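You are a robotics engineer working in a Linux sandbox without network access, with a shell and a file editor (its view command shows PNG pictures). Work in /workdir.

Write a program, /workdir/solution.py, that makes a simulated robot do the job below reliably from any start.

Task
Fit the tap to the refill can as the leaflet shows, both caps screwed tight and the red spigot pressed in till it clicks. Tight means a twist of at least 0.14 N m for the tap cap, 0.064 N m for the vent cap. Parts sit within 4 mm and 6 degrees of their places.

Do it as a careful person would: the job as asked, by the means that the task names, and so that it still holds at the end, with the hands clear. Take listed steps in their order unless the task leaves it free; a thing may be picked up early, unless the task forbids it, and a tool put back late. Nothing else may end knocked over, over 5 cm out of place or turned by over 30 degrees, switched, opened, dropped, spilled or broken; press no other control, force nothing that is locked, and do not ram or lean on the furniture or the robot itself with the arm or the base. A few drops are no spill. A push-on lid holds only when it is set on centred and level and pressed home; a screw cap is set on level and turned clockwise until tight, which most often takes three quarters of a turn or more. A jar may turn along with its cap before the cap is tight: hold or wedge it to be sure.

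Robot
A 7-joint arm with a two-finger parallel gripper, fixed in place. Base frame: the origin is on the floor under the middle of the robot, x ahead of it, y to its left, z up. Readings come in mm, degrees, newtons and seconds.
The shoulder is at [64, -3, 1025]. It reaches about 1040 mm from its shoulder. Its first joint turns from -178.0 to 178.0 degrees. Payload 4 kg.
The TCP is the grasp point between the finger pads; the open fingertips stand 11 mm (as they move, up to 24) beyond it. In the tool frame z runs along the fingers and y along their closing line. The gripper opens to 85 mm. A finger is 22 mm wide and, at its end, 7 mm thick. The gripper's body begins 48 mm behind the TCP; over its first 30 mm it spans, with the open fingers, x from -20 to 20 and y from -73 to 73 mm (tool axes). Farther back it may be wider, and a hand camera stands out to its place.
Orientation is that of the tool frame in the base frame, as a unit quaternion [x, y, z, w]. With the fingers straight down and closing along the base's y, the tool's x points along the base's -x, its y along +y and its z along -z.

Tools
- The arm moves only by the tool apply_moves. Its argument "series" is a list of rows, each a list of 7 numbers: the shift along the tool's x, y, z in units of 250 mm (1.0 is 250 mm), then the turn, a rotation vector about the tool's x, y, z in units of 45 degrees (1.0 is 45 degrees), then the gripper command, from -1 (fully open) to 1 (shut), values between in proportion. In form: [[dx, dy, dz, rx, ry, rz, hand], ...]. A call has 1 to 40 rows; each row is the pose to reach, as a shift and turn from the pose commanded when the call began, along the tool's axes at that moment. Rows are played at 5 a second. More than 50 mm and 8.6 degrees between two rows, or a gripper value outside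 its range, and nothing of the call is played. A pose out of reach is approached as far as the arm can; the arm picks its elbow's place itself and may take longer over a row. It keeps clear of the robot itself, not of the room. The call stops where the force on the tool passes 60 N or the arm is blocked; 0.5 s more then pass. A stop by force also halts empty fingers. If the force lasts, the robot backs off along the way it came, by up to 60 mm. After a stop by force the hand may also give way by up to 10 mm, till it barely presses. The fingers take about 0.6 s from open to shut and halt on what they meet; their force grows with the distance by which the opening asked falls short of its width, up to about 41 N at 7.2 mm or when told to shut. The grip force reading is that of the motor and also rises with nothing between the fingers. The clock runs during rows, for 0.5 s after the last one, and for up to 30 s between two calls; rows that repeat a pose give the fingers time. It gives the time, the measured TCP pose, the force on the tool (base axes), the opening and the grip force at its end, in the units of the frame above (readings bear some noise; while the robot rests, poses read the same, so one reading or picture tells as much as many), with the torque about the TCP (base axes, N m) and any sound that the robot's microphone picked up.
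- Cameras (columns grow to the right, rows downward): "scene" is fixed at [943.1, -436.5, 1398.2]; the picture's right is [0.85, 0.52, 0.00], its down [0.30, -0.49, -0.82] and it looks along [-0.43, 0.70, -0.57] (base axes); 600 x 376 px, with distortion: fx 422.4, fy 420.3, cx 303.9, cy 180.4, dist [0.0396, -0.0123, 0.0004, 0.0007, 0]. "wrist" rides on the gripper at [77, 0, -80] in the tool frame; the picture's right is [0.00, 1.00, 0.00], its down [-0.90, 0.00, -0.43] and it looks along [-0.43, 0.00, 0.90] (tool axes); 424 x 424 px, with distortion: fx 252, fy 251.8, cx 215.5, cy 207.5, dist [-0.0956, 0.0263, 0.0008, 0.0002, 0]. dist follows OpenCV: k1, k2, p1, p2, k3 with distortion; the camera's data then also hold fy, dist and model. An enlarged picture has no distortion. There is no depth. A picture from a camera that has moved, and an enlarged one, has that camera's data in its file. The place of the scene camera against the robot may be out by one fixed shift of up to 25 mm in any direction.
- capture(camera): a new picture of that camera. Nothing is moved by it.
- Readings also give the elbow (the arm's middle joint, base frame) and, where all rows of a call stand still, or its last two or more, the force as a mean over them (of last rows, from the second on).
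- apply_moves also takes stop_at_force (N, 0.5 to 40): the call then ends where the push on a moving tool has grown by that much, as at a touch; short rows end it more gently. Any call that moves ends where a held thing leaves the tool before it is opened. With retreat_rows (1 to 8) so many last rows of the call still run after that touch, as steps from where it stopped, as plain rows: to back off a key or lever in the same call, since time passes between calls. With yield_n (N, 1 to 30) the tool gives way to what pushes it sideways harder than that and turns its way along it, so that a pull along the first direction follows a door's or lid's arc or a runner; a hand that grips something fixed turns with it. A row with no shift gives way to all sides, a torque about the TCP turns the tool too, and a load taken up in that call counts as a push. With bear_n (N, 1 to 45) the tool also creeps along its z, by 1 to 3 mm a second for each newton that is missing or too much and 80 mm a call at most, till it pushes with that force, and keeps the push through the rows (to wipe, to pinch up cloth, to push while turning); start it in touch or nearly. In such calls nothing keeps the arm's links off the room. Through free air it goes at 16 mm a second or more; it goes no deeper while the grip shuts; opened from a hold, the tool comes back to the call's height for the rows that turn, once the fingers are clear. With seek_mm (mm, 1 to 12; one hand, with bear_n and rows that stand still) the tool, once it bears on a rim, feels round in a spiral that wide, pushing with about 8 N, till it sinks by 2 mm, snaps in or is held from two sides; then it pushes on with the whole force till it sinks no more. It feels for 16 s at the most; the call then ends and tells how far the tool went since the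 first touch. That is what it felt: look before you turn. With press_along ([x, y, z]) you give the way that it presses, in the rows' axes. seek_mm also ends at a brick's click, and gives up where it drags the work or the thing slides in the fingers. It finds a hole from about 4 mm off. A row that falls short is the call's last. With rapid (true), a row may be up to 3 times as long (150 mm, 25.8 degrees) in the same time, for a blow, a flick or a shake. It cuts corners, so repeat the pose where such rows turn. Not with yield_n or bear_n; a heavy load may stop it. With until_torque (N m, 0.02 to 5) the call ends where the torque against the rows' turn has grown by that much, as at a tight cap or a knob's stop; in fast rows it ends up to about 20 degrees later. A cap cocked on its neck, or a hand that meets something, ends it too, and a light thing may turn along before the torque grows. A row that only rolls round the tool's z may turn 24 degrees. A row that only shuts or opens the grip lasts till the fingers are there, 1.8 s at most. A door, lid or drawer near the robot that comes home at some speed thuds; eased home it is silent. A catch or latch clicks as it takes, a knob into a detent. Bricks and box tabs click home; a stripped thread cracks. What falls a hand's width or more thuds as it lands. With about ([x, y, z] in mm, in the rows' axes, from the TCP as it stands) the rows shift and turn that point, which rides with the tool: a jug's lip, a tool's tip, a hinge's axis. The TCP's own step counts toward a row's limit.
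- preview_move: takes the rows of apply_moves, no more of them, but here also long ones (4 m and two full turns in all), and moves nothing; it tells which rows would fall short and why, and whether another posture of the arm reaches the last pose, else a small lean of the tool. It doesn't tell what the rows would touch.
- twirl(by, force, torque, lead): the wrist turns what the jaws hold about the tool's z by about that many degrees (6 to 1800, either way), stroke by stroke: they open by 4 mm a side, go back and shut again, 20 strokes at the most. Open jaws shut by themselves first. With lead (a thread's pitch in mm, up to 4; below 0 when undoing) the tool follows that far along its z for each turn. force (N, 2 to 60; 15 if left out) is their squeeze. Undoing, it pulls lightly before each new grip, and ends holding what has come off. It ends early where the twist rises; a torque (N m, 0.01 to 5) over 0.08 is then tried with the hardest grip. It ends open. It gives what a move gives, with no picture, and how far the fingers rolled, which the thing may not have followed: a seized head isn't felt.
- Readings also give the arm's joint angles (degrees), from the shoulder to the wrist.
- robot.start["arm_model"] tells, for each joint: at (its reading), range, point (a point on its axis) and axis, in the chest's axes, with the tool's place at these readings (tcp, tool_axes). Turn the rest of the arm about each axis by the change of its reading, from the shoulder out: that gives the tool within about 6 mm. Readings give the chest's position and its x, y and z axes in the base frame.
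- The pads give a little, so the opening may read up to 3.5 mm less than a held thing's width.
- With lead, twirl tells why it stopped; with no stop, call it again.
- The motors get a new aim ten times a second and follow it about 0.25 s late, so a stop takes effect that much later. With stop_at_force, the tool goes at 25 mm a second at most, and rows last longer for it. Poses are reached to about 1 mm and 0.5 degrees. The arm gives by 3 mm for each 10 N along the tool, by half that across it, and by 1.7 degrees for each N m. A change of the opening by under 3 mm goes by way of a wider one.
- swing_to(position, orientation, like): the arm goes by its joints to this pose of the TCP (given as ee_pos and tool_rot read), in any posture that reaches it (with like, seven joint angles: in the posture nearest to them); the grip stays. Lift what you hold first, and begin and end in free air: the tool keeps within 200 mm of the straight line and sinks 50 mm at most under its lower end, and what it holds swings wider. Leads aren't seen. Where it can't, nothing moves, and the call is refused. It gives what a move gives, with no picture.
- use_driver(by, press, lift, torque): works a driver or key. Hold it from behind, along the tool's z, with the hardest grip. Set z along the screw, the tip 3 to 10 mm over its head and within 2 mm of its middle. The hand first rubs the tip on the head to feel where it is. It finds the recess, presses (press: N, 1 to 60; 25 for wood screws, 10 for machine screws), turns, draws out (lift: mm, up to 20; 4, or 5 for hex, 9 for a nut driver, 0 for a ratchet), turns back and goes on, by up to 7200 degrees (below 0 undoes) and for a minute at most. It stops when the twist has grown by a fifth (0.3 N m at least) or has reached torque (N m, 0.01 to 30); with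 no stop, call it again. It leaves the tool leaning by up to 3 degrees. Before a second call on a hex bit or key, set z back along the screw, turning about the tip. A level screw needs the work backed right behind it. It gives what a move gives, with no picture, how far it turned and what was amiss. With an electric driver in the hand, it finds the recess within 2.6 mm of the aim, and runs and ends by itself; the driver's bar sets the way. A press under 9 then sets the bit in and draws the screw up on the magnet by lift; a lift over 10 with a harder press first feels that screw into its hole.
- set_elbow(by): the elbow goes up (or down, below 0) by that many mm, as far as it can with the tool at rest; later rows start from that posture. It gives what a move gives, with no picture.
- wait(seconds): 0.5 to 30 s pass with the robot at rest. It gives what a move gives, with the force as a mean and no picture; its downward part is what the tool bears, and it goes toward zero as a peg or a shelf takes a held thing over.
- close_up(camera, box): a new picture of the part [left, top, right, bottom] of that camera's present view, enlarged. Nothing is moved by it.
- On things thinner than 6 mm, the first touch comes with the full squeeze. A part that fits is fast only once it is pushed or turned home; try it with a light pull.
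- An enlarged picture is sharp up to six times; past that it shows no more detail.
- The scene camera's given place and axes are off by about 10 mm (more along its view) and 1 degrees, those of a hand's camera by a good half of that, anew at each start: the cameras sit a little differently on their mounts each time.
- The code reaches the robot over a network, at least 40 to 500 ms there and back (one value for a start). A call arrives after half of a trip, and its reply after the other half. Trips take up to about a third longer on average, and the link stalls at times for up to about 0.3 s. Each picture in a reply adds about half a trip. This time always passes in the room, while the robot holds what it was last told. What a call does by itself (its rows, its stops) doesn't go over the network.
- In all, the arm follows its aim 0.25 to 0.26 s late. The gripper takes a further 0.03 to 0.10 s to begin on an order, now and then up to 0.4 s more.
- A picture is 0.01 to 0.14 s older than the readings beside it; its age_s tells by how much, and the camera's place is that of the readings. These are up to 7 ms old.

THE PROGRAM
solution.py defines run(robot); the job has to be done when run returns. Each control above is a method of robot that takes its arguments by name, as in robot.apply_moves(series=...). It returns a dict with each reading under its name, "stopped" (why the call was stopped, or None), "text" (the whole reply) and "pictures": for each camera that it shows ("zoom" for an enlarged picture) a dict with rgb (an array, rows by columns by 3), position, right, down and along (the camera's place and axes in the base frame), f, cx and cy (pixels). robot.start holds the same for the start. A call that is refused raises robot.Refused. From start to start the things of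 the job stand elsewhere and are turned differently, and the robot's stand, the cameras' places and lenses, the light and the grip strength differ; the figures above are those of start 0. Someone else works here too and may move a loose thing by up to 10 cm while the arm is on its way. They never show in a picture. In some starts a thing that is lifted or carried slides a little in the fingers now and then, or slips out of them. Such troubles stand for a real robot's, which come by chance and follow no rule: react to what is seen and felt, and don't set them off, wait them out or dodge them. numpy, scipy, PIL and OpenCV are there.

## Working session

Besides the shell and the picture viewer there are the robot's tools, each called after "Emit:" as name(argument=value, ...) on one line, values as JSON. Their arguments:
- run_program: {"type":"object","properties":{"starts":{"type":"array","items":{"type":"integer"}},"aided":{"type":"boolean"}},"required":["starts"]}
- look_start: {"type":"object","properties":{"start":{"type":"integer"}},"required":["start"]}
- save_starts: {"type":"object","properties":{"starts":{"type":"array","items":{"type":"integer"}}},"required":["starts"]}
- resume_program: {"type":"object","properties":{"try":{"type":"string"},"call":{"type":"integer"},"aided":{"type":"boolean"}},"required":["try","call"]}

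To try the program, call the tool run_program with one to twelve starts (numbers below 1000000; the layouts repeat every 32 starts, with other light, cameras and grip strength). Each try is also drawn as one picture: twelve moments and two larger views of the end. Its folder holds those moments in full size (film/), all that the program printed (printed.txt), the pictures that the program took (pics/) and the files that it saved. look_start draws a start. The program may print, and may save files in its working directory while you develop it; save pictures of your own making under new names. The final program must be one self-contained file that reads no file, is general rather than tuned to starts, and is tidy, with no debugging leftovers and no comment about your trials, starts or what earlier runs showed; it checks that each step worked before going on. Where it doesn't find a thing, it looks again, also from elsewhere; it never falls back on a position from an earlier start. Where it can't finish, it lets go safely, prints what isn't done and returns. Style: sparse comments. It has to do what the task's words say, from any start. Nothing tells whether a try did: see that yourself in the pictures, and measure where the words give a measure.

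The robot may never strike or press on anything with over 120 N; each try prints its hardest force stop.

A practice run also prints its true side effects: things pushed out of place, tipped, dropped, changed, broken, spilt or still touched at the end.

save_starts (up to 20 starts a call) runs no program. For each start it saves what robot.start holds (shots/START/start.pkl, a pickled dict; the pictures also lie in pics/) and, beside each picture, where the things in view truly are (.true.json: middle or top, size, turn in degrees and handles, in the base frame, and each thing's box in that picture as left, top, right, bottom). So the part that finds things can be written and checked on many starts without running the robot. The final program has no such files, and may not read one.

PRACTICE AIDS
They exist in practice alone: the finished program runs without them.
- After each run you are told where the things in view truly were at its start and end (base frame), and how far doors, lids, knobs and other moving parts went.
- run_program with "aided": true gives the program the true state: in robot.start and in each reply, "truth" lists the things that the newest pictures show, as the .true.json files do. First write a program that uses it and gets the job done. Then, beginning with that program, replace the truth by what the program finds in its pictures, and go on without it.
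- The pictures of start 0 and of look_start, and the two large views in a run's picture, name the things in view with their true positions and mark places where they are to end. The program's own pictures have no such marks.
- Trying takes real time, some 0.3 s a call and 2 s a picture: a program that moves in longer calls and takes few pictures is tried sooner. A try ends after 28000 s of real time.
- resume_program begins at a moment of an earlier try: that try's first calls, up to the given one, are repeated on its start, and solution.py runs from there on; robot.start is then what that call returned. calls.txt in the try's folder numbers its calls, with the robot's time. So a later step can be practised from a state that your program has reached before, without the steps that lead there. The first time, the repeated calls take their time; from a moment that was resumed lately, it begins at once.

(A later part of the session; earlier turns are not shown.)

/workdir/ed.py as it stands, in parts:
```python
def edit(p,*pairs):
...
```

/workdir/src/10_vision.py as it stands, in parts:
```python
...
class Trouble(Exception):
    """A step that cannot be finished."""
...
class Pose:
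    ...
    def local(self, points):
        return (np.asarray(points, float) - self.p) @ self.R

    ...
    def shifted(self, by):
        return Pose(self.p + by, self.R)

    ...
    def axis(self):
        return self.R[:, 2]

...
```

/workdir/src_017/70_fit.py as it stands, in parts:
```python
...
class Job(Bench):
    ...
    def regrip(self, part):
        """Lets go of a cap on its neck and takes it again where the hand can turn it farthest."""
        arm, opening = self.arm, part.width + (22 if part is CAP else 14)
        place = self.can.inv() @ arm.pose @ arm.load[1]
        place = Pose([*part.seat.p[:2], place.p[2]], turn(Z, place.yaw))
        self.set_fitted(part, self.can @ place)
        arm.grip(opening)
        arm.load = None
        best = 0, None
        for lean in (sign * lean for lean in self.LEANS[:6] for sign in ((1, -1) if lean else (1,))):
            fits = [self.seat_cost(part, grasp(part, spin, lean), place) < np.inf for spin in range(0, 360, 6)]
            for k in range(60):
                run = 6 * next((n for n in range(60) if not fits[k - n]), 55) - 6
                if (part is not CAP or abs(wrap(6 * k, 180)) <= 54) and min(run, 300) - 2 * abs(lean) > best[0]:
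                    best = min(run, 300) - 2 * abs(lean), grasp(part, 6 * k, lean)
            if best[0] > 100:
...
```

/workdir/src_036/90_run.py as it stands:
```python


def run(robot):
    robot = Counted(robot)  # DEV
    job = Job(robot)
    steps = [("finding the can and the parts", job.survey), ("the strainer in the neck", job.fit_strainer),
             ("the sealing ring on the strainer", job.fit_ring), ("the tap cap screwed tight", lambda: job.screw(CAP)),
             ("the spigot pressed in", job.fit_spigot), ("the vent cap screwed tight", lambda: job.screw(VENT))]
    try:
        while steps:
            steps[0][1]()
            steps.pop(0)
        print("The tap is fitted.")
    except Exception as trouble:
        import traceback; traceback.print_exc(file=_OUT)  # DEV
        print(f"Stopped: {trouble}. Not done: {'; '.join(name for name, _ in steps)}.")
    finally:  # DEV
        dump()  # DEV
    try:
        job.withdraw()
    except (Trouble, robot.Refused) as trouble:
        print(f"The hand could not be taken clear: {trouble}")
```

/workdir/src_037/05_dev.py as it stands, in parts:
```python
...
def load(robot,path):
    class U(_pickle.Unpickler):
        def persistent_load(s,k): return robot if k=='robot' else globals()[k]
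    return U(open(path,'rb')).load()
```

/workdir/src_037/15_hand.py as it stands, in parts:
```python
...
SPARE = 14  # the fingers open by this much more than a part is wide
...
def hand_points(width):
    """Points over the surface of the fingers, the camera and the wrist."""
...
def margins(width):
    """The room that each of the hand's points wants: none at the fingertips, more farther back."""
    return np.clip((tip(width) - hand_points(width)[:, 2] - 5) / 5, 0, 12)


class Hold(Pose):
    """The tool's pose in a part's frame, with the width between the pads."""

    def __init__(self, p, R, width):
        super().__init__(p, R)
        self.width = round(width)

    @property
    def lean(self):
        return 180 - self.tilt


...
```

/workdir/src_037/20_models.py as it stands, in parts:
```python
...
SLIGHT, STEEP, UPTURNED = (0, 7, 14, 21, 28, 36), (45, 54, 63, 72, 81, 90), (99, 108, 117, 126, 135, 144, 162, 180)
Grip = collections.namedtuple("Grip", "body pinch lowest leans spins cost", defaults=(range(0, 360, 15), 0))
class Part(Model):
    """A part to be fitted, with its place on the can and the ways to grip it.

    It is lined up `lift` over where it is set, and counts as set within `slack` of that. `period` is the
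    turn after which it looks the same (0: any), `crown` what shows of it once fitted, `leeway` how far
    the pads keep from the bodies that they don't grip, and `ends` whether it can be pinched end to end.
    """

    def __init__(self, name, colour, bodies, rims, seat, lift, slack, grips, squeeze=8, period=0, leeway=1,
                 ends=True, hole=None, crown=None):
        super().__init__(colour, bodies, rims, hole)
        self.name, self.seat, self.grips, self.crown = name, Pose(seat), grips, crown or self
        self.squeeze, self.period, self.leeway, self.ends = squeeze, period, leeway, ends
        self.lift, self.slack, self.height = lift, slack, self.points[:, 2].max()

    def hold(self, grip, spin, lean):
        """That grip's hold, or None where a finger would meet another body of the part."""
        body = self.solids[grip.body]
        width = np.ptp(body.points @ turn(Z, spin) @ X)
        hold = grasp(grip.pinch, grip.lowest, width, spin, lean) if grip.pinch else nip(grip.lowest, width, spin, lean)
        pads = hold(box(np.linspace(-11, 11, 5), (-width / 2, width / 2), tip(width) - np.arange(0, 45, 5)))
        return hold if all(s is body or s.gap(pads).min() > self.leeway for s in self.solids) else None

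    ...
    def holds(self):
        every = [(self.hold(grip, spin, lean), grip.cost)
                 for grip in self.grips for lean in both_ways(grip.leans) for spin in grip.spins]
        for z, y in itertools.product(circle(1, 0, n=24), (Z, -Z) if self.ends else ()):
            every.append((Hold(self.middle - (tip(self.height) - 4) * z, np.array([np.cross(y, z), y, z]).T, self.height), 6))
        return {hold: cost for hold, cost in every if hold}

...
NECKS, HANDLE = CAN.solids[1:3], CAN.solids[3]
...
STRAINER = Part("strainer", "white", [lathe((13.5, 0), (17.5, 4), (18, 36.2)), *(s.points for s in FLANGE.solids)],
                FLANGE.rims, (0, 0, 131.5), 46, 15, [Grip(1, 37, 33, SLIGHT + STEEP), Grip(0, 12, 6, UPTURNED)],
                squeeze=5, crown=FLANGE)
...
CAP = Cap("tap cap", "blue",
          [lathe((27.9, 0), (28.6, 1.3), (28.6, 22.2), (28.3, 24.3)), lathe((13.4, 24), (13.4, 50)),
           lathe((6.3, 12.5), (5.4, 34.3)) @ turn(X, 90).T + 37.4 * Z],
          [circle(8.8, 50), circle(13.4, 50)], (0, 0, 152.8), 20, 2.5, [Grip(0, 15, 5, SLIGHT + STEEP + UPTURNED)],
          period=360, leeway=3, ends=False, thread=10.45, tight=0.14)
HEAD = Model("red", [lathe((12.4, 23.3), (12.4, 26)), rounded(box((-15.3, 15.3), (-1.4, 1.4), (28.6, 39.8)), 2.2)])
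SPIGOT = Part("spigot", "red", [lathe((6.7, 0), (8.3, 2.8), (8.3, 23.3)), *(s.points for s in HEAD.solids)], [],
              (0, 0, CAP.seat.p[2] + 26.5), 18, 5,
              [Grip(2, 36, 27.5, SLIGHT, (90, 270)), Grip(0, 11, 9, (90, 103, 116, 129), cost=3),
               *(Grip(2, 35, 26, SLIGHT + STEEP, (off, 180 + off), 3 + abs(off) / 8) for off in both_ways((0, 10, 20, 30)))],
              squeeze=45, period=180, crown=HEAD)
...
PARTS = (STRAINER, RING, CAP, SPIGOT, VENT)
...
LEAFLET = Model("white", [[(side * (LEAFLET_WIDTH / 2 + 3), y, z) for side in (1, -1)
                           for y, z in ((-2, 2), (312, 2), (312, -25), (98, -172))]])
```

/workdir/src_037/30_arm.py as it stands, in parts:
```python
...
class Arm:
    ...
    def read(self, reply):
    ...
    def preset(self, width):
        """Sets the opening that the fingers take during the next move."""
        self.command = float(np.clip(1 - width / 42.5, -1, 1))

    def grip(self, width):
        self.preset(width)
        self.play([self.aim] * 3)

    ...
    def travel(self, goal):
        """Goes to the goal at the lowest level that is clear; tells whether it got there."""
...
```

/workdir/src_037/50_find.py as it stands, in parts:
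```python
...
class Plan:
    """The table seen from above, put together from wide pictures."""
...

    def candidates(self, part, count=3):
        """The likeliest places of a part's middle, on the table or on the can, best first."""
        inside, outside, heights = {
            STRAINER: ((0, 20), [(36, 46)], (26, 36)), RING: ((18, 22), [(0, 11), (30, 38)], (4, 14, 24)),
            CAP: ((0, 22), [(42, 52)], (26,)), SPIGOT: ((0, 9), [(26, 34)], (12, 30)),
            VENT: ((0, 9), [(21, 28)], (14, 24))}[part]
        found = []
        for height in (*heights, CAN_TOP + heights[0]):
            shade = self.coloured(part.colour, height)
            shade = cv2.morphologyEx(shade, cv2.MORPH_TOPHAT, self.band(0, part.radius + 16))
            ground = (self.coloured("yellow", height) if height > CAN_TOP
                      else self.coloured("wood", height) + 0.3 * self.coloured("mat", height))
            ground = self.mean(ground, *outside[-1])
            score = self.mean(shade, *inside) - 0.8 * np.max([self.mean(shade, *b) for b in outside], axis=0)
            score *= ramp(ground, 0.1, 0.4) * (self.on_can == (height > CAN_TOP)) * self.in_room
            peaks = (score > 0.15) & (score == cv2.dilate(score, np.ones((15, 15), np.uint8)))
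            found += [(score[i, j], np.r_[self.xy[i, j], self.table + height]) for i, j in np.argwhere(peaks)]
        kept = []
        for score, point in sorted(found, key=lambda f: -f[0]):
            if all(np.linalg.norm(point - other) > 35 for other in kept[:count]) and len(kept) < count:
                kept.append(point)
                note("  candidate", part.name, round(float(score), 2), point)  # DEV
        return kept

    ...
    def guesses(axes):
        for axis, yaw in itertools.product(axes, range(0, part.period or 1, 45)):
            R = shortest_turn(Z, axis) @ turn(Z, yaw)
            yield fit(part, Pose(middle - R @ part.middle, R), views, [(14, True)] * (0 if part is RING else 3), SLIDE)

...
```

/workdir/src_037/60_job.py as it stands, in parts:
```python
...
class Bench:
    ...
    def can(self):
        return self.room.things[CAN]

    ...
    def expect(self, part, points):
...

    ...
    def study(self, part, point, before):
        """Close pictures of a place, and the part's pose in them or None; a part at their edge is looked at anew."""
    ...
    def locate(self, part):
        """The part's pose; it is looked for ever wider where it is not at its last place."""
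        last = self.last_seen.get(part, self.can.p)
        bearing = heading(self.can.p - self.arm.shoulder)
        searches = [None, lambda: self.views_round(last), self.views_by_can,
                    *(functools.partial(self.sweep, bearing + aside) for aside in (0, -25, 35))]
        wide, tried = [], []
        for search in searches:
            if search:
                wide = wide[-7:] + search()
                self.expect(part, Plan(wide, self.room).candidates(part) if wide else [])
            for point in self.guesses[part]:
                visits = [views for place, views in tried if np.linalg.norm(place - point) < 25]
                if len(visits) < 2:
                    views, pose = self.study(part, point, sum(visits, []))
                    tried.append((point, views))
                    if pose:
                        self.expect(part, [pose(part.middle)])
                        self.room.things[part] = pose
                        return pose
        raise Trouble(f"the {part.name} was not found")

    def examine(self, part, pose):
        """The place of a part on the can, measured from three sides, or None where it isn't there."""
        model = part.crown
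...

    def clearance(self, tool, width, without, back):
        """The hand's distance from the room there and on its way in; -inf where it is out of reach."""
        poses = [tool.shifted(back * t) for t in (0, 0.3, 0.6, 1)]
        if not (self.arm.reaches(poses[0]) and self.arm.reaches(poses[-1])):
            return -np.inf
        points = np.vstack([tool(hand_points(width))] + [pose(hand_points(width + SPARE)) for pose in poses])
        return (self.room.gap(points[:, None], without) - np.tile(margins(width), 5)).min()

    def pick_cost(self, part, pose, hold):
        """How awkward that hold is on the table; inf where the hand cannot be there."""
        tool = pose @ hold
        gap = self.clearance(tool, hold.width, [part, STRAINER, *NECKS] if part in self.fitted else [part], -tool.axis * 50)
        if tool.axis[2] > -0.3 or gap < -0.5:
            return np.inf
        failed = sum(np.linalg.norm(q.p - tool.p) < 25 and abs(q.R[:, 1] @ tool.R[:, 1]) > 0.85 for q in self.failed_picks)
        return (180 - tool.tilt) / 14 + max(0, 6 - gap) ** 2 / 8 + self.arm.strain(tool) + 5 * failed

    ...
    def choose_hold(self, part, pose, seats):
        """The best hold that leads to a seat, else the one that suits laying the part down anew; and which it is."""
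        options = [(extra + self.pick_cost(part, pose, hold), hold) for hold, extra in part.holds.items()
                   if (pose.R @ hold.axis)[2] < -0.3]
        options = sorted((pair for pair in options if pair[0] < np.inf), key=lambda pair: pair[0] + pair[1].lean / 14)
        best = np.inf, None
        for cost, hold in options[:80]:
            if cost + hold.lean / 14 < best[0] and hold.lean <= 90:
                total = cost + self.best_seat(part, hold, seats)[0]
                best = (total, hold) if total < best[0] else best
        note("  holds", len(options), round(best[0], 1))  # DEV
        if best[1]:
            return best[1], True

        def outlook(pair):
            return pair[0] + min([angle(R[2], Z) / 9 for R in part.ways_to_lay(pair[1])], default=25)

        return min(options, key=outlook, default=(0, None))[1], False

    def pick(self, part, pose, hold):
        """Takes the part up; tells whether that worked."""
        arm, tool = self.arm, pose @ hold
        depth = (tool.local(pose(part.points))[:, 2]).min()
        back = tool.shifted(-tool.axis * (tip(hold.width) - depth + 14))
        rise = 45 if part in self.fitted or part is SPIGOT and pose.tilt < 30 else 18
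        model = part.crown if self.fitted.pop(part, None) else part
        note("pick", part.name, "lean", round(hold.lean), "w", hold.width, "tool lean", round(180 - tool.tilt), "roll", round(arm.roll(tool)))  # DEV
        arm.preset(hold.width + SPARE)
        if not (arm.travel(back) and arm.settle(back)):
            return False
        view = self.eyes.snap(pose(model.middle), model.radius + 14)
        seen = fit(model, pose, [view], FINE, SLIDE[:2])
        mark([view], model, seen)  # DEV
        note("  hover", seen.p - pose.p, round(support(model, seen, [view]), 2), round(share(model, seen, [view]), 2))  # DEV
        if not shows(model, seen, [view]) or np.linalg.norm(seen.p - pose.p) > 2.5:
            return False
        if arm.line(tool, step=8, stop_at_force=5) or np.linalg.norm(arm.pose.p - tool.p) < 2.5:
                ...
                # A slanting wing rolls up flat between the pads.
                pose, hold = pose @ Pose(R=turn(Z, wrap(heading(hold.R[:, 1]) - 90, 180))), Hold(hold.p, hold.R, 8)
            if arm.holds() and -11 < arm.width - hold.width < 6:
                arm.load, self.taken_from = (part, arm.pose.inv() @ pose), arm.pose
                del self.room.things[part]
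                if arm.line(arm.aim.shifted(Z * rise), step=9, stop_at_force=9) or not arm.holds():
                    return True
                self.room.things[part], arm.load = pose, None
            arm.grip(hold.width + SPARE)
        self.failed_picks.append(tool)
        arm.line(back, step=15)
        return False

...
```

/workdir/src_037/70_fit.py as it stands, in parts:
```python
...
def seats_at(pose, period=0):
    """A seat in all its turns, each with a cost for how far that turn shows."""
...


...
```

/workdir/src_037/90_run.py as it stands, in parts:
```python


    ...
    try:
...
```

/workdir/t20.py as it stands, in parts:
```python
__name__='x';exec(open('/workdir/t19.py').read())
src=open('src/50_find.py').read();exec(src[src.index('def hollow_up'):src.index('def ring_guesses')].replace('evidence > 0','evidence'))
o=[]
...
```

```bash
cd /workdir && python3 - <<'E'
exec(open('/workdir/ed.py').read())
edit('20_models.py',("""              [Grip(2, 36, 27.5, SLIGHT, (90, 270)), Grip(0, 11, 9, (90, 103, 116, 129), cost=3),
""","""              [Grip(2, 36, 27.5, SLIGHT, (90, 270)), Grip(2, None, 27.5, (36, *STEEP), (90, 270), cost=2),
               Grip(0, 11, 9, (90, 103, 116, 129), cost=3), Grip(0, 4, -4, (64, 77), cost=4),
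"""))
edit('60_job.py',
("def clearance(self, tool, width, without, back):","def clearance(self, tool, width, without, back, caution=1.0):"),
("- np.tile(margins(width), 5)).min()","- caution * np.tile(margins(width), 5)).min()"),
("def pick_cost(self, part, pose, hold):","def pick_cost(self, part, pose, hold, caution=1.0):"),
("""        gap = self.clearance(tool, hold.width, [part, STRAINER, *NECKS] if part in self.fitted else [part], -tool.axis * 50)
""","""        without = [part, STRAINER, *NECKS] if part in self.fitted else [part]
        gap = self.clearance(tool, hold.width, without, -tool.axis * 50, caution)
"""),
("""        options = [(extra + self.pick_cost(part, pose, hold), hold) for hold, extra in part.holds.items()
                   if (pose.R @ hold.axis)[2] < -0.3]
        options = sorted((pair for pair in options if pair[0] < np.inf), key=lambda pair: pair[0] + pair[1].lean / 14)
""","""        for caution in (1.0, 0.5):
            options = [(extra + self.pick_cost(part, pose, hold, caution), hold) for hold, extra in part.holds.items()
                       if (pose.R @ hold.axis)[2] < -0.3]
            options = sorted((pair for pair in options if pair[0] < np.inf), key=lambda pair: pair[0] + pair[1].lean / 14)
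            if options:
                break
"""),
(("        wide, tried = [], []\n","        raise Trouble(f\"the {part.name} was not found\")"),"""        wide, tried = [], []

        def visits(point):
            return [views for place, views in tried if np.linalg.norm(place - point) < 25]

        for search in searches:
            if search:
                wide = wide[-7:] + search()
                self.expect(part, Plan(wide, self.room).candidates(part) if wide else [])
            ranked = sorted(enumerate(self.guesses[part]), key=lambda pair: pair[0] + 2.5 * len(visits(pair[1])))
            for point in [point for _, point in ranked if len(visits(point)) < 2][:3]:
                views, pose = self.study(part, point, sum(visits(point), []))
                tried.append((point, views))
                if pose:
                    self.expect(part, [pose(part.middle)])
                    self.room.things[part] = pose
                    return pose
"""))
edit('50_find.py',("def candidates(self, part, count=3):","def candidates(self, part, count=8):"))
E
sed -n '/def locate/,/def examine/p' src/60_job.py; cat ed.py
cat > t47.py <<'E'
exec(open('/workdir/off.py').read())
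trace=lambda a:None;note=lambda *a:None
print(collections.Counter((h.width,round(h.lean)) for h in SPIGOT.holds if h.width<20))
for st in (129,139,133):
    job=load(None,f'/tmp/case{st}.pkl');i,pose=job.case;part=PARTS[i]
    seats=seats_at(Pose(job.fitted[CAP](SPIGOT.seat.p-CAP.seat.p)).shifted(14*Z),180) if part is SPIGOT else seats_at(part.seat)
    h,d=job.choose_hold(part,pose,seats)
    print(st,h and (h.width,round(h.lean),round(180-(pose@h).tilt)),d)
E
python3 t47.py
```

```text
    def locate(self, part):
        """The part's pose; it is looked for ever wider where it is not at its last place."""
        last = self.last_seen.get(part, self.can.p)
        bearing = heading(self.can.p - self.arm.shoulder)
        searches = [None, lambda: self.views_round(last), self.views_by_can,
                    *(functools.partial(self.sweep, bearing + aside) for aside in (0, -25, 35))]
        wide, tried = [], []

        def visits(point):
            return [views for place, views in tried if np.linalg.norm(place - point) < 25]

        for search in searches:
            if search:
                wide = wide[-7:] + search()
                self.expect(part, Plan(wide, self.room).candidates(part) if wide else [])
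            ranked = sorted(enumerate(self.guesses[part]), key=lambda pair: pair[0] + 2.5 * len(visits(pair[1])))
            for point in [point for _, point in ranked if len(visits(point)) < 2][:3]:
                views, pose = self.study(part, point, sum(visits(point), []))
                tried.append((point, views))
                if pose:
                    self.expect(part, [pose(part.middle)])
                    self.room.things[part] = pose
                    return pose
        raise Trouble(f"the {part.name} was not found")

    def examine(self, part, pose):
def edit(p,*pairs):
    p='/workdir/src/'+p;s=open(p).read()
    for a,b in pairs:
        if isinstance(a,tuple):
            i=s.index(a[0]);j=s.index(a[1],i) if a[1] else len(s);s=s[:i]+b+s[j:]
        else:
            assert s.count(a)==1,(p,a,s.count(a));s=s.replace(a,b)
    open(p,'w').write(s)
Counter({(17, 90): 48, (17, 103): 48, (17, 116): 48, (17, 129): 48, (17, 64): 48, (17, 77): 48, (7, 7): 4, (7, 14): 4, (7, 21): 4, (7, 28): 4, (7, 36): 4, (7, 45): 4, (7, 54): 4, (7, 63): 4, (7, 72): 4, (7, 81): 4, (7, 90): 4, (7, 0): 2})
129 (7, 54, 14) True
139 (7, 63, 6) True
133 None False
```

```bash
cd /workdir && cat > t48.py <<'E'
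exec(open('/workdir/off.py').read())
trace=lambda a:None;note=lambda *a:None
job=load(None,'/tmp/case133.pkl');i,pose=job.case;part=PARTS[i];room=job.room;L=room.things[LEAFLET]
print('leaflet',L.p,L.R[:,0],'part in leaflet frame',L.local(pose(part.middle)),'axis',pose.axis@L.R,'can local',job.can.local(pose.p))
rows=[]
for h in part.holds:
    tool=pose@h
    if tool.axis[2]>-0.3: continue
    g=job.clearance(tool,h.width,[part],-tool.axis*50,0.5)
    if g==-np.inf: continue
    pts=hand_points(h.width+SPARE);gg=room.gap(tool(pts)[:,None],[part])-0.5*margins(h.width);k=gg.argmin()
    rows.append((round(float(g),1),h.width,round(h.lean),round(180-tool.tilt),pts[k].round(),tool(pts[k]).round(),round(float(gg[k]),1)))
for r in sorted(rows,key=lambda r:-r[0])[:10]: print(r)
E
python3 t48.py; python3 vm.py 38:133 'look<study' 3 330 725 740
```

```text
leaflet [778.77 199.04 739.3 ] [ 0.71 -0.71  0.  ] part in leaflet frame [-175.15    6.29   15.69] axis [-0.5  -0.41  0.76] can local [265.42   0.49  12.6 ]
(-2.2, 25, 72, 22, array([ 11., -27.,  23.]), array([650., 344., 758.]), -2.2)
(-5.4, 25, 81, 17, array([ 98., -16., -62.]), array([732., 328., 846.]), -5.4)
(-5.8, 25, 72, 16, array([ 11., -27.,  23.]), array([650., 344., 751.]), -5.8)
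(-5.9, 25, 81, 31, array([ 11., -27.,  23.]), array([640., 293., 734.]), -5.9)
(-5.9, 25, 81, 31, array([-11.,  27.,  23.]), array([640., 293., 734.]), -5.9)
(-6.2, 17, 90, 45, array([ 11., -23.,  23.]), array([671., 316., 742.]), -6.2)
(-6.2, 17, 90, 45, array([-11.,  23.,  23.]), array([671., 316., 742.]), -6.2)
(-6.9, 25, 63, 25, array([ -38.,  -28., -120.]), array([548., 318., 861.]), -6.9)
(-7.1, 17, 90, 60, array([-11.,  23.,  23.]), array([670., 319., 741.]), -7.1)
(-7.2, 25, 72, 34, array([ 11., -27.,  23.]), array([641., 294., 733.]), -7.2)
```

View /workdir/v/m.png

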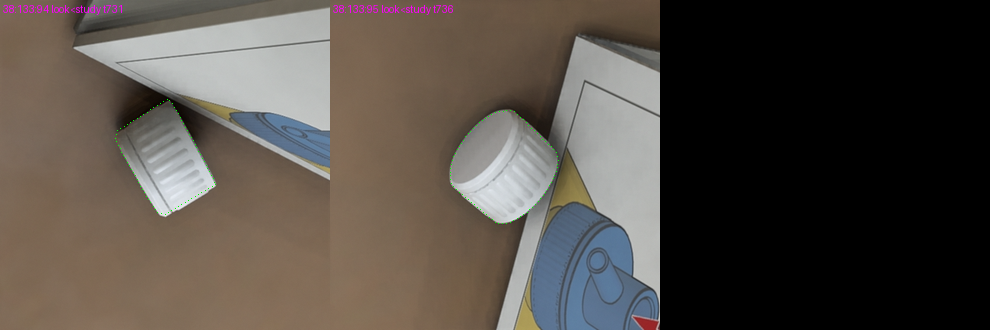

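```bash
cd /workdir && python3 - <<'E'
exec(open('/workdir/ed.py').read())
edit('15_hand.py',('''    """The tool's pose in a part's frame, with the width between the pads."""

    def __init__(self, p, R, width):
        super().__init__(p, R)
        self.width = round(width)
''','''    """The tool's pose in a part's frame, with the width between the pads; `leeway` scales the room that it wants."""

    def __init__(self, p, R, width, leeway=1.0):
        super().__init__(p, R)
        self.width, self.leeway = round(width), leeway
'''))
edit('60_job.py',
("def clearance(self, tool, width, without, back, caution=1.0):","def clearance(self, tool, width, without, back, leeway=1.0):"),
("[pose(hand_points(width + SPARE)) for pose in poses])","[pose(hand_points(width + SPARE * leeway)) for pose in poses])"),
("- caution * np.tile(","- leeway * np.tile("),
("def pick_cost(self, part, pose, hold, caution=1.0):","def pick_cost(self, part, pose, hold):"),
("-tool.axis * 50, caution)","-tool.axis * 50, hold.leeway)"),
(("        for caution in (1.0, 0.5):\n","            options = sorted((pair for pair"),"""        for leeway in (1.0, 0.5):
            holds = {Hold(h.p, h.R, h.width, leeway): extra for h, extra in part.holds.items() if (pose.R @ h.axis)[2] < -0.3}
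            options = [(extra + self.pick_cost(part, pose, hold), hold) for hold, extra in holds.items()]
"""),
("""        arm, tool = self.arm, pose @ hold
        depth =""","""        arm, tool, opening = self.arm, pose @ hold, hold.width + SPARE * hold.leeway
        depth ="""),
("        arm.preset(hold.width + SPARE)\n        if not (arm.travel(back)","        arm.preset(opening)\n        if not (arm.travel(back)"),
("            arm.grip(hold.width + SPARE)\n        self.failed_picks","            arm.grip(opening)\n        self.failed_picks"),
('"tool lean", round(180 - tool.tilt), "roll"','"tool lean", round(180 - tool.tilt), "leeway", hold.leeway, "roll"'))
edit('20_models.py',("and `ends` whether","and `ends` whether"))
E
sed -i 's/`leeway` how far$/`berth` how far/; s/period=0, leeway=1,/period=0, berth=1,/; s/self.squeeze, self.period, self.leeway, self.ends = squeeze, period, leeway, ends/self.squeeze, self.period, self.berth, self.ends = squeeze, period, berth, ends/; s/> self.leeway for s/> self.berth for s/; s/period=360, leeway=3/period=360, berth=3/' src/20_models.py; grep -n "leeway\|berth" src/*.py | cut -c1-170; python3 t47.py
```

```text
src/15_hand.py:47:    """The tool's pose in a part's frame, with the width between the pads; `leeway` scales the room that it wants."""
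src/15_hand.py:49:    def __init__(self, p, R, width, leeway=1.0):
src/15_hand.py:51:        self.width, self.leeway = round(width), leeway
src/20_models.py:17:    turn after which it looks the same (0: any), `crown` what shows of it once fitted, `berth` how far
src/20_models.py:21:    def __init__(self, name, colour, bodies, rims, seat, lift, slack, grips, squeeze=8, period=0, berth=1,
src/20_models.py:25:        self.squeeze, self.period, self.berth, self.ends = squeeze, period, berth, ends
src/20_models.py:34:        return hold if all(s is body or s.gap(pads).min() > self.berth for s in self.solids) else None
src/20_models.py:94:          period=360, berth=3, ends=False, thread=10.45, tight=0.14)
src/60_job.py:173:    def clearance(self, tool, width, without, back, leeway=1.0):
src/60_job.py:178:        points = np.vstack([tool(hand_points(width))] + [pose(hand_points(width + SPARE * leeway)) for pose in poses])
src/60_job.py:179:        return (self.room.gap(points[:, None], without) - leeway * np.tile(margins(width), 5)).min()
src/60_job.py:185:        gap = self.clearance(tool, hold.width, without, -tool.axis * 50, hold.leeway)
src/60_job.py:211:        for leeway in (1.0, 0.5):
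src/60_job.py:212:            holds = {Hold(h.p, h.R, h.width, leeway): extra for h, extra in part.holds.items() if (pose.R @ h.axis)[2] < -0.3}
src/60_job.py:233:        arm, tool, opening = self.arm, pose @ hold, hold.width + SPARE * hold.leeway
src/60_job.py:238:        note("pick", part.name, "lean", round(hold.lean), "w", hold.width, "tool lean", round(180 - tool.tilt), "leeway", hold.leeway, "roll", round(arm
Counter({(17, 90): 48, (17, 103): 48, (17, 116): 48, (17, 129): 48, (17, 64): 48, (17, 77): 48, (7, 7): 4, (7, 14): 4, (7, 21): 4, (7, 28): 4, (7, 36): 4, (7, 45): 4, (7, 54): 4, (7, 63): 4, (7, 72): 4, (7, 81): 4, (7, 90): 4, (7, 0): 2})
129 (7, 54, 14) True
139 (7, 63, 6) True
133 None False
```

```bash
cd /workdir && sed -i 's/hand_points(h.width+SPARE)/hand_points(h.width+SPARE*.5)/' t48.py && python3 t48.py
```

```text
leaflet [778.77 199.04 739.3 ] [ 0.71 -0.71  0.  ] part in leaflet frame [-175.15    6.29   15.69] axis [-0.5  -0.41  0.76] can local [265.42   0.49  12.6 ]
(-1.8, 25, 72, 22, array([ 11., -24.,  23.]), array([651., 341., 757.]), -1.8)
(-3.9, 17, 90, 45, array([-11.,  20.,  24.]), array([668., 316., 742.]), -3.9)
(-4.7, 17, 90, 45, array([ 98., -16., -62.]), array([695., 196., 741.]), -4.7)
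(-4.8, 25, 72, 16, array([ 11., -24.,  23.]), array([651., 341., 750.]), -4.8)
(-4.8, 25, 81, 31, array([ 11., -24.,  23.]), array([639., 296., 735.]), -4.8)
(-4.8, 25, 81, 31, array([-11.,  24.,  23.]), array([639., 296., 735.]), -4.8)
(-5.1, 17, 90, 30, array([-11., -20.,  24.]), array([664., 332., 754.]), -5.1)
(-5.1, 17, 90, 30, array([11., 20., 24.]), array([664., 332., 754.]), -5.1)
(-5.4, 25, 81, 17, array([ 98., -16., -62.]), array([732., 328., 846.]), -5.4)
(-5.6, 17, 90, 60, array([-11.,  20.,  24.]), array([667., 318., 741.]), -5.6)
```

```bash
cd /workdir && python3 - <<'E'
exec(open('/workdir/ed.py').read())
edit('60_job.py',("if tool.axis[2] > -0.3 or gap < -0.5:","if tool.axis[2] > -0.3 or gap < 4 * hold.leeway - 4.5:"))
E
python3 t47.py | tail -3; cat e17.py; cat e17.py src/90_run.py > /tmp/r17.py; ./build.sh /tmp/r17.py; python3 -m pyflakes solution.py 2>&1 | head
```

```text
129 (7, 54, 14) True
139 (7, 63, 6) True
133 (25, 72, 22) False
# dev: injected drops and mis-aimed insertions
_follow,_lower,_fetch=Arm.follow,Bench.lower,Bench.fetch
_S={}
def follow(self,poses):
    part=self.load and self.load[0]
    if part in _S['drop'] and _sys._getframe(1).f_code.co_name=='carry':
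        _S['drop'].remove(part);job=_S['job'];rng=_S['rng']
        P=np.array([q(self.load[1].p) for q in poses]);ok=np.flatnonzero((P[:,2]<job.room.table+_S['high'])&(P[:,:2]@job.room.edge[:2]+job.room.edge[2]<0))
        k=rng.choice(ok) if len(ok) else 0
        self.play(poses[:k+1])
        if part is not RING:
            for a in rng.permutation([55,-55,45,-45,35,-35]):
                q=self.aim.turned(turn(self.aim.R[:,1],a),self.carried(part.middle)).shifted(Z*15)
                if self.reaches(q) and job.room.gap(q(self.points()))>5: self.line(q);break
        note('!! INJECTED DROP',part.name,self.carried.p,round(self.carried.tilt))
        c=self.command;self.grip(85);self.line(self.aim.shifted(Z*25));self.command=c;self.play([self.aim]*3)
        return False
    return _follow(self,poses)
def lower(self,pose,**o):
    part=self.arm.load[0]
    if part in _S['miss'] and _sys._getframe(1).f_code.co_name=='deliver':
        _S['miss'].remove(part);pose=pose.shifted(turn(Z,_S['rng'].uniform(0,360))@[3.0,0,0]);note('!! INJECTED MISS',part.name)
    return _lower(self,pose,**o)
def fetch(self,part,seats,**o):
    if part is SPIGOT and _S.pop('across',0): seats={s:c for s,c in seats.items() if c>10};note('!! INJECTED ACROSS')
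    return _fetch(self,part,seats,**o)
Arm.follow,Bench.lower,Bench.fetch=follow,lower,fetch
_init=Job.__init__
def init(self,robot):
    _init(self,robot);rng=np.random.default_rng(int(abs(sum(robot.start['ee_pos']))*10+abs(robot.start['pictures']['wrist']['f'])*100))
    _S.update(job=self,rng=rng,drop=[p for p,c in zip(PARTS,DROP) if rng.random()<c],miss=[p for p in (CAP,SPIGOT,VENT) if rng.random()<MISS],across=rng.random()<ACROSS,high=HIGH)
Job.__init__=init
DROP,MISS,ACROSS,HIGH=(.5,.5,.5,.5,.5),.1,.0,230
python3.13: No module named pyflakes
```

Emit:
run_program(starts=[129,131,133,139,130,137])

```text
start 129: the program ran to its end; ended at 1101 s after 517 calls; force stops 0; side effects: none; picture: runs/039_start129/film.png
truly, at the start (base frame, mm): refill can middle [482.0, 478.0, 823.0], turned 58.0 degrees; strainer cup middle [604.0, 383.0, 761.0], turned 1.0 degrees; sealing ring middle [667.0, 171.0, 764.0], turned -45.0 degrees; tap cap middle [574.0, 287.0, 765.0], turned -122.0 degrees; tap spigot middle [774.0, 122.0, 771.0], turned -16.0 degrees; vent cap middle [493.0, 306.0, 748.0], turned 108.0 degrees; soap bar middle [103.0, 640.0, 751.0], turned -41.0 degrees; sample flask middle [169.0, 700.0, 750.0], turned -48.0 degrees
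truly, at the end (base frame, mm): refill can middle [483.0, 478.0, 823.0], turned 58.0 degrees; tap cap middle [451.0, 421.0, 918.0], turned 59.0 degrees; tap spigot middle [448.0, 423.0, 941.0], turned 59.0 degrees; vent cap middle [499.0, 504.0, 896.0], turned 55.0 degrees; soap bar middle [103.0, 640.0, 751.0], turned -41.0 degrees; sample flask middle [169.0, 700.0, 750.0], turned -48.0 degrees
The tap is fitted.

start 131: the program ran to its end; ended at 833 s after 412 calls; force stops 0; side effects: none; picture: runs/039_start131/film.png
truly, at the start (base frame, mm): refill can middle [328.0, 371.0, 823.0], turned -36.0 degrees; strainer cup middle [483.0, 273.0, 761.0], turned 74.0 degrees; sealing ring middle [568.0, 75.0, 764.0], turned -39.0 degrees; tap cap middle [498.0, 169.0, 765.0], turned 138.0 degrees; tap spigot middle [681.0, -23.0, 761.0], turned -165.0 degrees; vent cap middle [483.0, 437.0, 748.0], turned -51.0 degrees
truly, at the end (base frame, mm): refill can middle [327.0, 371.0, 823.0], turned -38.0 degrees; tap cap middle [273.0, 409.0, 918.0], turned -42.0 degrees; vent cap middle [350.0, 353.0, 896.0], turned -130.0 degrees
The tap is fitted.

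start 133: the program ran to its end; ended at 799 s after 338 calls; force stops 0; side effects: none; picture: runs/039_start133/film.png
truly, at the start (base frame, mm): refill can middle [455.0, 333.0, 823.0], turned -3.0 degrees; strainer cup middle [743.0, -71.0, 761.0], turned -134.0 degrees; sealing ring middle [623.0, 55.0, 764.0], turned -45.0 degrees; tap cap middle [839.0, 50.0, 769.0], turned 62.0 degrees; tap spigot middle [641.0, 206.0, 761.0], turned -179.0 degrees; vent cap middle [578.0, 241.0, 748.0], turned -1.0 degrees; soap bar middle [103.0, 499.0, 751.0], turned -41.0 degrees; sample flask middle [169.0, 559.0, 750.0], turned -48.0 degrees; soap paste tub middle [232.0, 628.0, 750.0], turned -45.0 degrees
truly, at the end (base frame, mm): refill can middle [455.0, 334.0, 823.0], turned -4.0 degrees; tap cap middle [390.0, 334.0, 918.0], turned -3.0 degrees; tap spigot middle [390.0, 338.0, 941.0], turned 177.0 degrees; vent cap middle [528.0, 292.0, 748.0], turned 107.0 degrees; soap bar middle [103.0, 499.0, 751.0], turned -41.0 degrees; sample flask middle [169.0, 559.0, 750.0], turned -48.0 degrees; soap paste tub middle [232.0, 628.0, 750.0], turned -45.0 degrees
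Stopped: the vent cap lies where the hand cannot take it. Not done: the vent cap screwed tight.

start 139: the program ran to its end; ended at 913 s after 466 calls; force stops 0; side effects: none; picture: runs/039_start139/film.png
truly, at the start (base frame, mm): refill can middle [409.0, 548.0, 823.0], turned 31.0 degrees; strainer cup middle [559.0, 404.0, 761.0], turned -31.0 degrees; sealing ring middle [603.0, 238.0, 764.0], turned -45.0 degrees; tap cap middle [830.0, 201.0, 765.0], turned 132.0 degrees; tap spigot middle [710.0, 99.0, 761.0], turned 68.0 degrees; vent cap middle [778.0, 316.0, 752.0], turned -42.0 degrees
truly, at the end (base frame, mm): refill can middle [407.0, 552.0, 823.0], turned 22.0 degrees; tap cap middle [348.0, 525.0, 918.0], turned 22.0 degrees; tap spigot middle [346.0, 528.0, 941.0], turned 21.0 degrees; vent cap middle [435.0, 563.0, 896.0], turned -57.0 degrees
The tap is fitted.

start 130: the program ran to its end; ended at 1074 s after 508 calls; force stops 0; side effects: none; picture: runs/039_start130/film.png
truly, at the start (base frame, mm): refill can middle [489.0, 504.0, 823.0], turned 131.0 degrees; strainer cup middle [649.0, 363.0, 761.0], turned -36.0 degrees; sealing ring middle [674.0, 168.0, 764.0], turned -45.0 degrees; tap cap middle [464.0, 320.0, 765.0], turned 92.0 degrees; tap spigot middle [577.0, 286.0, 761.0], turned 148.0 degrees; vent cap middle [874.0, 81.0, 748.0], turned -12.0 degrees
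truly, at the end (base frame, mm): refill can middle [489.0, 505.0, 823.0], turned 127.0 degrees; tap cap middle [532.0, 455.0, 918.0], turned 124.0 degrees; tap spigot middle [529.0, 453.0, 941.0], turned -70.0 degrees; vent cap middle [471.0, 528.0, 896.0], turned -71.0 degrees
The tap is fitted.

start 137: the program ran to its end; ended at 758 s after 238 calls; force stops 0; side effects: ct strainer on the floor; picture: runs/039_start137/film.png
truly, at the start (base frame, mm): refill can middle [392.0, 498.0, 823.0], turned -32.0 degrees; strainer cup middle [712.0, 146.0, 761.0], turned 73.0 degrees; sealing ring middle [532.0, 238.0, 764.0], turned -45.0 degrees; tap cap middle [529.0, 389.0, 765.0], turned -64.0 degrees; tap spigot middle [636.0, 334.0, 771.0], turned 4.0 degrees; vent cap middle [493.0, 186.0, 748.0], turned -129.0 degrees
truly, at the end (base frame, mm): refill can middle [392.0, 498.0, 823.0], turned -32.0 degrees; strainer cup middle [367.0, -403.0, 19.0], turned -74.0 degrees; sealing ring middle [532.0, 238.0, 764.0], turned -45.0 degrees; tap cap middle [526.0, 392.0, 765.0], turned -66.0 degrees; tap spigot middle [636.0, 334.0, 771.0], turned 4.0 degrees; vent cap middle [493.0, 186.0, 748.0], turned -129.0 degrees
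Stopped: the strainer was not found. Not done: the strainer in the neck; the sealing ring on the strainer; the tap cap screwed tight; the spigot pressed in; the vent cap screwed tight.
```

```bash
cd /workdir && python3 sm.py 39 | cut -c1-1500
```

```text
039_start129 [1091] The tap is fitted. 
   [94] INJECTED DROP strainer [573.4 422.13 884.14] 55 | [96] [grip, follow] {heard: thud} | [122]rec strainer tilt 80.9 sup 0.9 ov 0.81 | [122]pick strainer 54/30 | [143]NOWAY | [166]lowered [ 0.42 -0.66 8.65] 0.5 [0.6 0.8 0.2] False | [181]ex stra -0.8,1.4,131.3 t0 | [193]centred 47.4 | [208]ex stra 0.1,-0.7,131.3 t0 | [237]in hand [-0.86 -0.38 -0.38] [ 5.07 -0.81 6.34] 0.8 0.85 0.98 47.2 | [246] [follow, follow] row 24: the held thing left the tool | [291] [follow, follow] row 8: the held thing left the tool | [345]lowered [-0.01 -0.03 -0.83] 1.4 [-0.5 -0.6 3.8] True | [358]ex seal 1.1,-1.1,169.1 t1 | [413] INJECTED DROP tap cap [599.75 386.83 777.42] 1 | TURNED 748 T[0.65] regrips 3 | [618]ex tap -0.1,0.0,152.7 t0 y1 | [635]pick spigot 7/6 | [659] INJECTED DROP spigot [653.75 340.05 766.28] 0 | [688]rec spigot tilt 79.6 sup 0.91 ov 0.95 | [688]pick spigot 81/11 | [718]gripped 36.3 37.5  | [743]lowered [-0.41 0.41 -4.35] 0.2 [ 0.3 -0.4 -0.6] True | [746] [lower, lower] row 8: {heard: snap} | [763]ex spig -0.3,0.0,179.9 t0 y1 | [794]pick vent 7/7 | [822] INJECTED DROP vent cap [577.38 465.24 929.74] 45 | [824] [grip, follow] {heard: thud} | [857]rec vent tilt 90.1 sup 0.95 ov 0.87 | [857]pick vent 126/36 | [872]put down [67 | [902]rec vent tilt 89.9 sup 0.96 ov 0.84 | [902]pick vent 54/36 | TURNED 459 T[0.17, 0.2, 0.05, 0.11, 0.42, 0.38, 0.16, 0.18, 0.14] regrips 5 | [1091]ex vent 94.8,0.2,147.8 t0 
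039_start130 [1064] The tap is fitted. 
   [90] INJECTED DROP strainer [655.3 401.14 824.46] 55 | [123]rec strainer tilt 80.7 sup 0.9 ov 0.77 | [123]pick strainer 45/38 | [158] [follow, follow] row 21: the held thing left the tool | [182]rec strainer tilt 80.5 sup 0.88 ov 0.72 | [182]pick strainer 99/19 | [205]put down [64 | [243]rec strainer tilt 81.0 sup 0.84 ov 0.81 | [243]pick strainer 63/18 | [264]NOWAY | [286]lowered [-0.11 0.27 4.6 ] 0.6 [0.1 0.1 0. ] False | [302]ex stra 0.5,1.5,131.8 t0 | [310]centred 46.5 | [323]ex stra 0.6,-0.1,131.7 t0 | [353]in hand [-0.77 1.26 -1.61] [-7.95 -2.85 -2.87] 0.95 0.91 0.98 46.7 | [367]in hand [ 0.19 0.05 -0.2 ] [ 0.55 -1.1 -8.88] 0.85 0.81 0.98 46.7 | [371]lowered [0.09 0.16 7.29] 0.3 [-1.3 0. 0.9] False | [385]ex seal 0.5,-0.8,169.2 t1 | [450] INJECTED MISS tap cap | [457]lowered [0.25 0.25 7.86] 1.2 [ 0.1 -0.1 1. ] False | [464] [press, deliver] row 6: it sank and bears again, or is held from two sides{the tool went since the first to | [464]seek [ -3.17 0.82 165.5 ] [ | TURNED 753 T[0.73] regrips 3 | [609]ex tap -0.2,-0.2,152.4 t0 y-4 | [623]pick spigot 14/14 | [635]hover [0. 0. 0.] 0.0 0.0 | [645]rec spigot tilt 0.7 sup 0.01 ov 0.0 | [688]rec spigot tilt 79.2 sup 0.92 ov 0.83 | [688]pick spigot 81/3 | [718]gripped 36.0 35.8  | [740]in hand [-4.28 0.2 2.42] [ 0.29 -1.06 1.24] 0.94 0.95 0.91 36.0 | [740]target [-0.37 0.96 0. ] 0.0 0.0 0.98 | [755]NOWAY | [777]lowered [ 0.3 -0.26 -5.21] 0.5 [-0.2 0.7 0.3] True | [791]ex spig -0.8,-0.6,180.4 t1 y90 | [791]pick spigot 14/15
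039_start131 [826] The tap is fitted. 
   [94] INJECTED DROP strainer [344.9 421.12 942.39] 45 | [167]ex stra 0.7,1.3,130.4 t0 | [176]centred 47.3 | [190]ex stra -0.0,0.3,130.6 t0 | [240]lowered [ 0.29 0.05 -1.72] 0.4 [-0.8 0. 2. ] True | [255]ex seal -0.5,0.5,168.4 t0 | TURNED 749 T[0.58] regrips 2 | [453]ex tap -0.3,0.1,152.3 t0 y-4 | [493] INJECTED DROP spigot [680.69 -22.33 768.53] 1 | [554]in hand [ 3.25 0.19 -0.46] [ 0.16 -1.24 0.66] 1.0 1.0 0.76 8.1 | [561]lowered [-0.07 -0.53 17.56] 0.1 [ 0.3 -0.1 1.4] False | [568] [press, deliver] row 6: it sank and bears again, or is held from two sides{the tool went since the first to | [568]seek [ -3.97 0.52 187.26] [ | [570]lowered [ 3.71 -0.18 8.31] 0.6 [ 0.4 -0.2 -0.9] False | [586]ex spig -0.5,0.1,179.9 t0 y176 | [629] INJECTED DROP vent cap [442.62 409.72 900.81] 35 | [630] [grip, follow] {heard: thud} | [661]pick vent 21/22 | TURNED 448 T[0.36, 0.37, 0.3, 0.13, 0.13, 0.31, 0.47, 0.37, 0.25] regrips 4 | [826]ex vent 94.8,0.1,147.5 t0 
039_start133 [798] Stopped: the vent cap lies where the hand cannot take it. Not done: the vent cap screwed tight. 
   [127]ex stra -0.2,0.7,131.2 t0 | [156]in hand [-0.5 0.07 1.41] [ 0.77 -0.61 -9.63] 0.83 0.86 0.97 46.7 | [162] INJECTED DROP sealing ring [572.91 248.54 847.51] 1 | [199]rec sealing tilt 27.1 sup 0.94 ov 0.56 | [199]pick sealing 36/9 | [248]ex seal 0.6,0.1,169.2 t0 | [279]rec tap tilt 11.2 sup 0.98 ov 0.98 | [279]pick tap 28/17 | [301]hover [0.43 0.41 0. ] 0.04 0.0 | [312]rec tap tilt 91.1 sup 0.13 ov 0.12 | [365]pick tap 7/7 | TURNED 748 T[0.46, 0.47] regrips 3 | [557]ex tap -0.0,-0.2,152.9 t0 y0 | [606]lowered [ 0.05 -0.08 -4.76] 0.9 [ 0.7 0.8 -0.1] True | [609] [lower, lower] row 9: {heard: snap} | [626]ex spig -0.4,-0.2,179.7 t0 y0 | [674] INJECTED DROP vent cap [575.33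 276.85 877.47] 1 | [676] [grip, follow] {heard: thud} | [706]rec vent tilt 179.2 sup 1.0 ov 0.82 | [733]rec vent tilt 178.8 sup 0.98 ov 0.84 | [761]rec vent tilt 179.2 sup 0.99 ov 0.84 | [789]rec vent tilt 178.9 sup 0.97 ov 0.84 
039_start137 [746] Stopped: the strainer was not found. Not done: the strainer in the neck; the sealing ring on the strainer; the tap cap screwed tight; the spigot pressed in; the vent cap screwed tight. 
   [94]hover [-1.23 -0.89 0. ] 0.07 0.01 | [108]rec strainer tilt 35.9 sup 0.05 ov 0.0 | [174] INJECTED DROP strainer [580.84 344.05 832.75] 35 | [176] [grip, follow] {heard: thud} | [210]rec strainer tilt 83.0 sup 0.72 ov 0.89 | [210]pick strainer 90/10 | [236]put down [44 | [251] [follow, follow] row 32: the held thing left the tool{heard: thud, thud, thud} | [286]rec strainer tilt 141.3 sup 0.39 ov 0.45 | [309]rec strainer tilt 96.4 sup 0.31 ov 0.11 | [335]rec strainer tilt 102.7 sup 0.37 ov 0.61 | [374]rec strainer tilt 2.8 sup 0.16 ov 0.61 | [393]rec strainer tilt 92.4 sup 0.22 ov 0.28 | [418]rec strainer tilt 97.4 sup 0.36 ov 0.52 | [475]rec strainer tilt 131.1 sup 0.39 ov 0.63 | [500]rec strainer tilt 4.8 sup 0.19 ov 0.64 | [529]rec strainer tilt 139.9 sup 0.34 ov 0.61 | [590]rec strainer tilt 73.5 sup 0.32 ov 0.58 | [616]rec strainer tilt 37.1 sup 0.25 ov 0.65 | [638]rec strainer tilt 71.1 sup 0.23 ov 0.16 | [681] untangle [ 52.5 9.8 -51.5 100. 28.9 20. 65.2] [ -14.3 590.4 1179.8] | [685] untangled [ 95.4 5.3 -1.9 101.2 0.7 17.8 89.7] [ -14.4 590.8 1180. ] | [705]rec strainer tilt 116.2 sup 0.21 ov 0.43 | [730]rec strainer tilt 89.0 sup 0.32 ov 0.52 | [746]rec strainer tilt 91.2 sup 0.18 ov 0.33 
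039_start139 [902] The tap is fitted. 
   [112]ex stra 0.9,-0.1,130.9 t0 | [120]centred 47.7 | [133]ex stra 0.4,-0.0,131.1 t0 | [167] INJECTED DROP sealing ring [576.26 288.57 787.84] 1 | [201]rec sealing tilt 18.9 sup 0.97 ov 0.7 | [201]pick sealing 7/26 | [248]ex seal 1.3,0.1,168.5 t1 | [275]pick tap 21/21 | TURNED 748 T[0.37, 0.53] regrips 3 | [455]ex tap -0.1,0.1,152.8 t0 y-0 | [492] INJECTED DROP spigot [659.12 248.87 800.5 ] 35 | [527]rec spigot tilt 79.3 sup 0.91 ov 0.97 | [527]pick spigot 54/25 | [562]gripped 35.3 43.2  | [590]lowered [ 0.29 -0.81 -5.6 ] 0.8 [-0.2 0.4 0. ] True | [593] [lower, lower] row 8: {heard: snap} | [609]ex spig -0.3,0.6,180.0 t0 y179 | [633]rec vent tilt 88.8 sup 1.0 ov 0.89 | [633]pick vent 108/19 | [649]put down [55 | [676]rec vent tilt 87.5 sup 0.95 ov 0.8 | [676]pick vent 72/15 | [858]target [-5.97 12.64 0. ] -8.05 0.8 0.72 | TURNED 452 T[-0.0, 0.02, -0.04, -0.01, 0.45, 0.19, 0.38, 0.18, 0.28, 0.26, 0.55, 0.51, 0.29] regrips 8 | [902]ex vent 94.7,0.1,147.7 t0 
```

```bash
cd /workdir && awk -F'[][]' '$2>=200 && $2<=255' runs/039_start137/notes.txt | cut -c1-220; awk '$1>=225 && $1<=256' runs/039_start137/trace.txt | cut -c1-250; echo; awk -F'[][]' '$2>=690 && $2<=735' runs/039_start133/notes.txt | cut -c1-220
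```

```text
[200] travel 13 49.3 [590.93 251.37 846.17] 121
[206] travel 7 49.3 [620.64 308.27 893.16] 83
[210]   recognise strainer [580.19 378.71 759.41] tilt 83.0 yaw -36 sup 0.72 ov 0.89 sh 0.93
[210]   attune [-0.02 -0.09  0.04 -0.15  0.15 -0.17] [0.92, 0.91, 0.83]
[210]   holds 6 inf
[210] pick strainer lean 90 w 41 tool lean 10 leeway 1.0 roll 128
[210] travel 11 20.2 [576.49 369.85 818.28] 128
[229]   hover [-0.09  0.48  0.  ] 0.94 0.94
[234]   gripped 41.2 16.6 [0.41 0.29 1.3 ]
[236]   in hand [-0.23 -0.71 -0.05] [ 0.03 -0.13  0.29] 0.86 0.89 0.96 41.2
[236] put down [445.1  328.19 756.44] 80 tool lean 10
[236] carry 12 [(25, 20), (32, 27), (35, 37), (36, 49), (38, 71), (41, 86), (32, 64), (33, 32), (33, 53), (31, 35), (30, 17), (30, 27)]
[251] !! ['follow', 'follow'] stopped in row 32: the held thing left the tool; the commanded pose is now the measured on {'heard': 'thud, thud, thud'}
[251] travel 10 33.9 [ 444.75  313.66 1084.77] 0
[255] travel 13 100.0 [ 295.92  267.32 1038.97] 13
227.9 play<follow<follow p [574.9, 371.7, 819.4] yaw -23.4 lean 10.0 F [-0.28, -0.14, -0.05] T [0.0, 0.01, 0.03] w 55.7 0.1 q [24, 52, -18, 71, 11, 50, 116]  
229.0 play<line<settle p [576.6, 369.9, 818.2] yaw -23.4 lean 9.6 F [0.6, -0.4, 1.3] T [0.03, 0.0, 0.05] w 55.7 0.0 q [24, 52, -17, 71, 11, 50, 116]  
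232.5 play<line<pick p [579.4, 374.7, 776.6] yaw -23.4 lean 9.6 F [0.3, -0.3, 0.3] T [-0.02, -0.04, 0.02] w 55.7 0.1 q [26, 56, -15, 71, 10, 46, 116]  
234.2 play<grip<pick p [580.3, 375.1, 777.7] yaw -23.5 lean 9.7 F [0.41, 0.29, 1.3] T [0.04, -0.01, 0.0] w 41.2 16.6 q [26, 56, -15, 71, 10, 46, 116]  
235.9 play<line<pick p [579.4, 375.4, 795.1] yaw -23.4 lean 9.6 F [-0.2, 0.8, 0.6] T [0.01, 0.0, -0.02] w 41.2 16.3 q [26, 54, -16, 71, 10, 48, 116]  
250.7 play<follow<follow p [454.8, 312.6, 802.7] yaw -143.7 lean 9.9 F [-0.14, -0.04, -0.41] T [0.02, 0.0, 0.0] w 36.2 0.0 q [59, 45, 24, 93, -10, 46, 2] stopped in row 32: the held thing left the tool; the commanded pose is {'heard': 'thud, thud, th
254.9 play<follow<follow p [445.9, 314.4, 1084.4] yaw -142.9 lean 3.3 F [-0.05, 0.27, 0.34] T [-0.02, 0.03, -0.01] w 60.1 0.1 q [50, 26, 23, 67, -13, 89, 8]  

[692]   candidate vent cap 0.91 [528.47 290.32 753.97]
[692]   candidate vent cap 0.67 [643.47 592.82 753.97]
[692]   candidate vent cap 0.61 [730.97  37.82 763.97]
[692]   candidate vent cap 0.41 [268.47 307.82 763.97]
[692]   candidate vent cap 0.24 [370.97 425.32 753.97]
[692]   candidate vent cap 0.24 [630.97 325.32 763.97]
[692]   candidate vent cap 0.22 [358.47 270.32 753.97]
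[692]   candidate vent cap 0.21 [408.47 360.32 898.97]
[692] travel 12 47.9 [590.51 242.84 898.67] 92
[697] travel 14 29.1 [489.34 171.5  860.72] 82
[702] travel 9 37.8 [589.31 198.09 875.77] 62
[706]   recognise vent cap [528.57 292.   747.98] tilt 179.2 yaw 70 sup 1.0 ov 0.82 sh 0.97
[706]   attune [-0.  0.  0.  0.  0.  0.] [1.0, 1.0, 1.0]
[706]   holds 0 inf
[706] travel 10 57.8 [ 487.38  306.57 1091.41] 67
[711] travel 14 100.0 [ 397.74  182.57 1035.87] 58
[716] travel 8 100.0 [ 500.97  247.58 1070.03] 21
[719]   attune [-0.01  0.   -0.01 -0.02  0.06 -0.15] [0.83, 0.96, 0.85]
[719] can [390.91 337.91 739.6 ] -3.59 sup [0.77, 0.94, 0.8]
[719] make room None
[719] travel 8 39.2 [578.94 242.91 896.61] 26
[725] travel 12 35.9 [478.18 199.06 873.92] 44
[730] travel 10 33.6 [521.64 212.28 891.63] 53
[733]   recognise vent cap [528.61 292.03 748.01] tilt 178.8 yaw -9 sup 0.98 ov 0.84 sh 0.98
[733]   attune [ 0.   -0.    0.    0.01 -0.    0.01] [0.97, 0.94, 1.0]
[733]   holds 0 inf
[733] travel 8 33.6 [ 474.72  289.02 1090.88] 51
```

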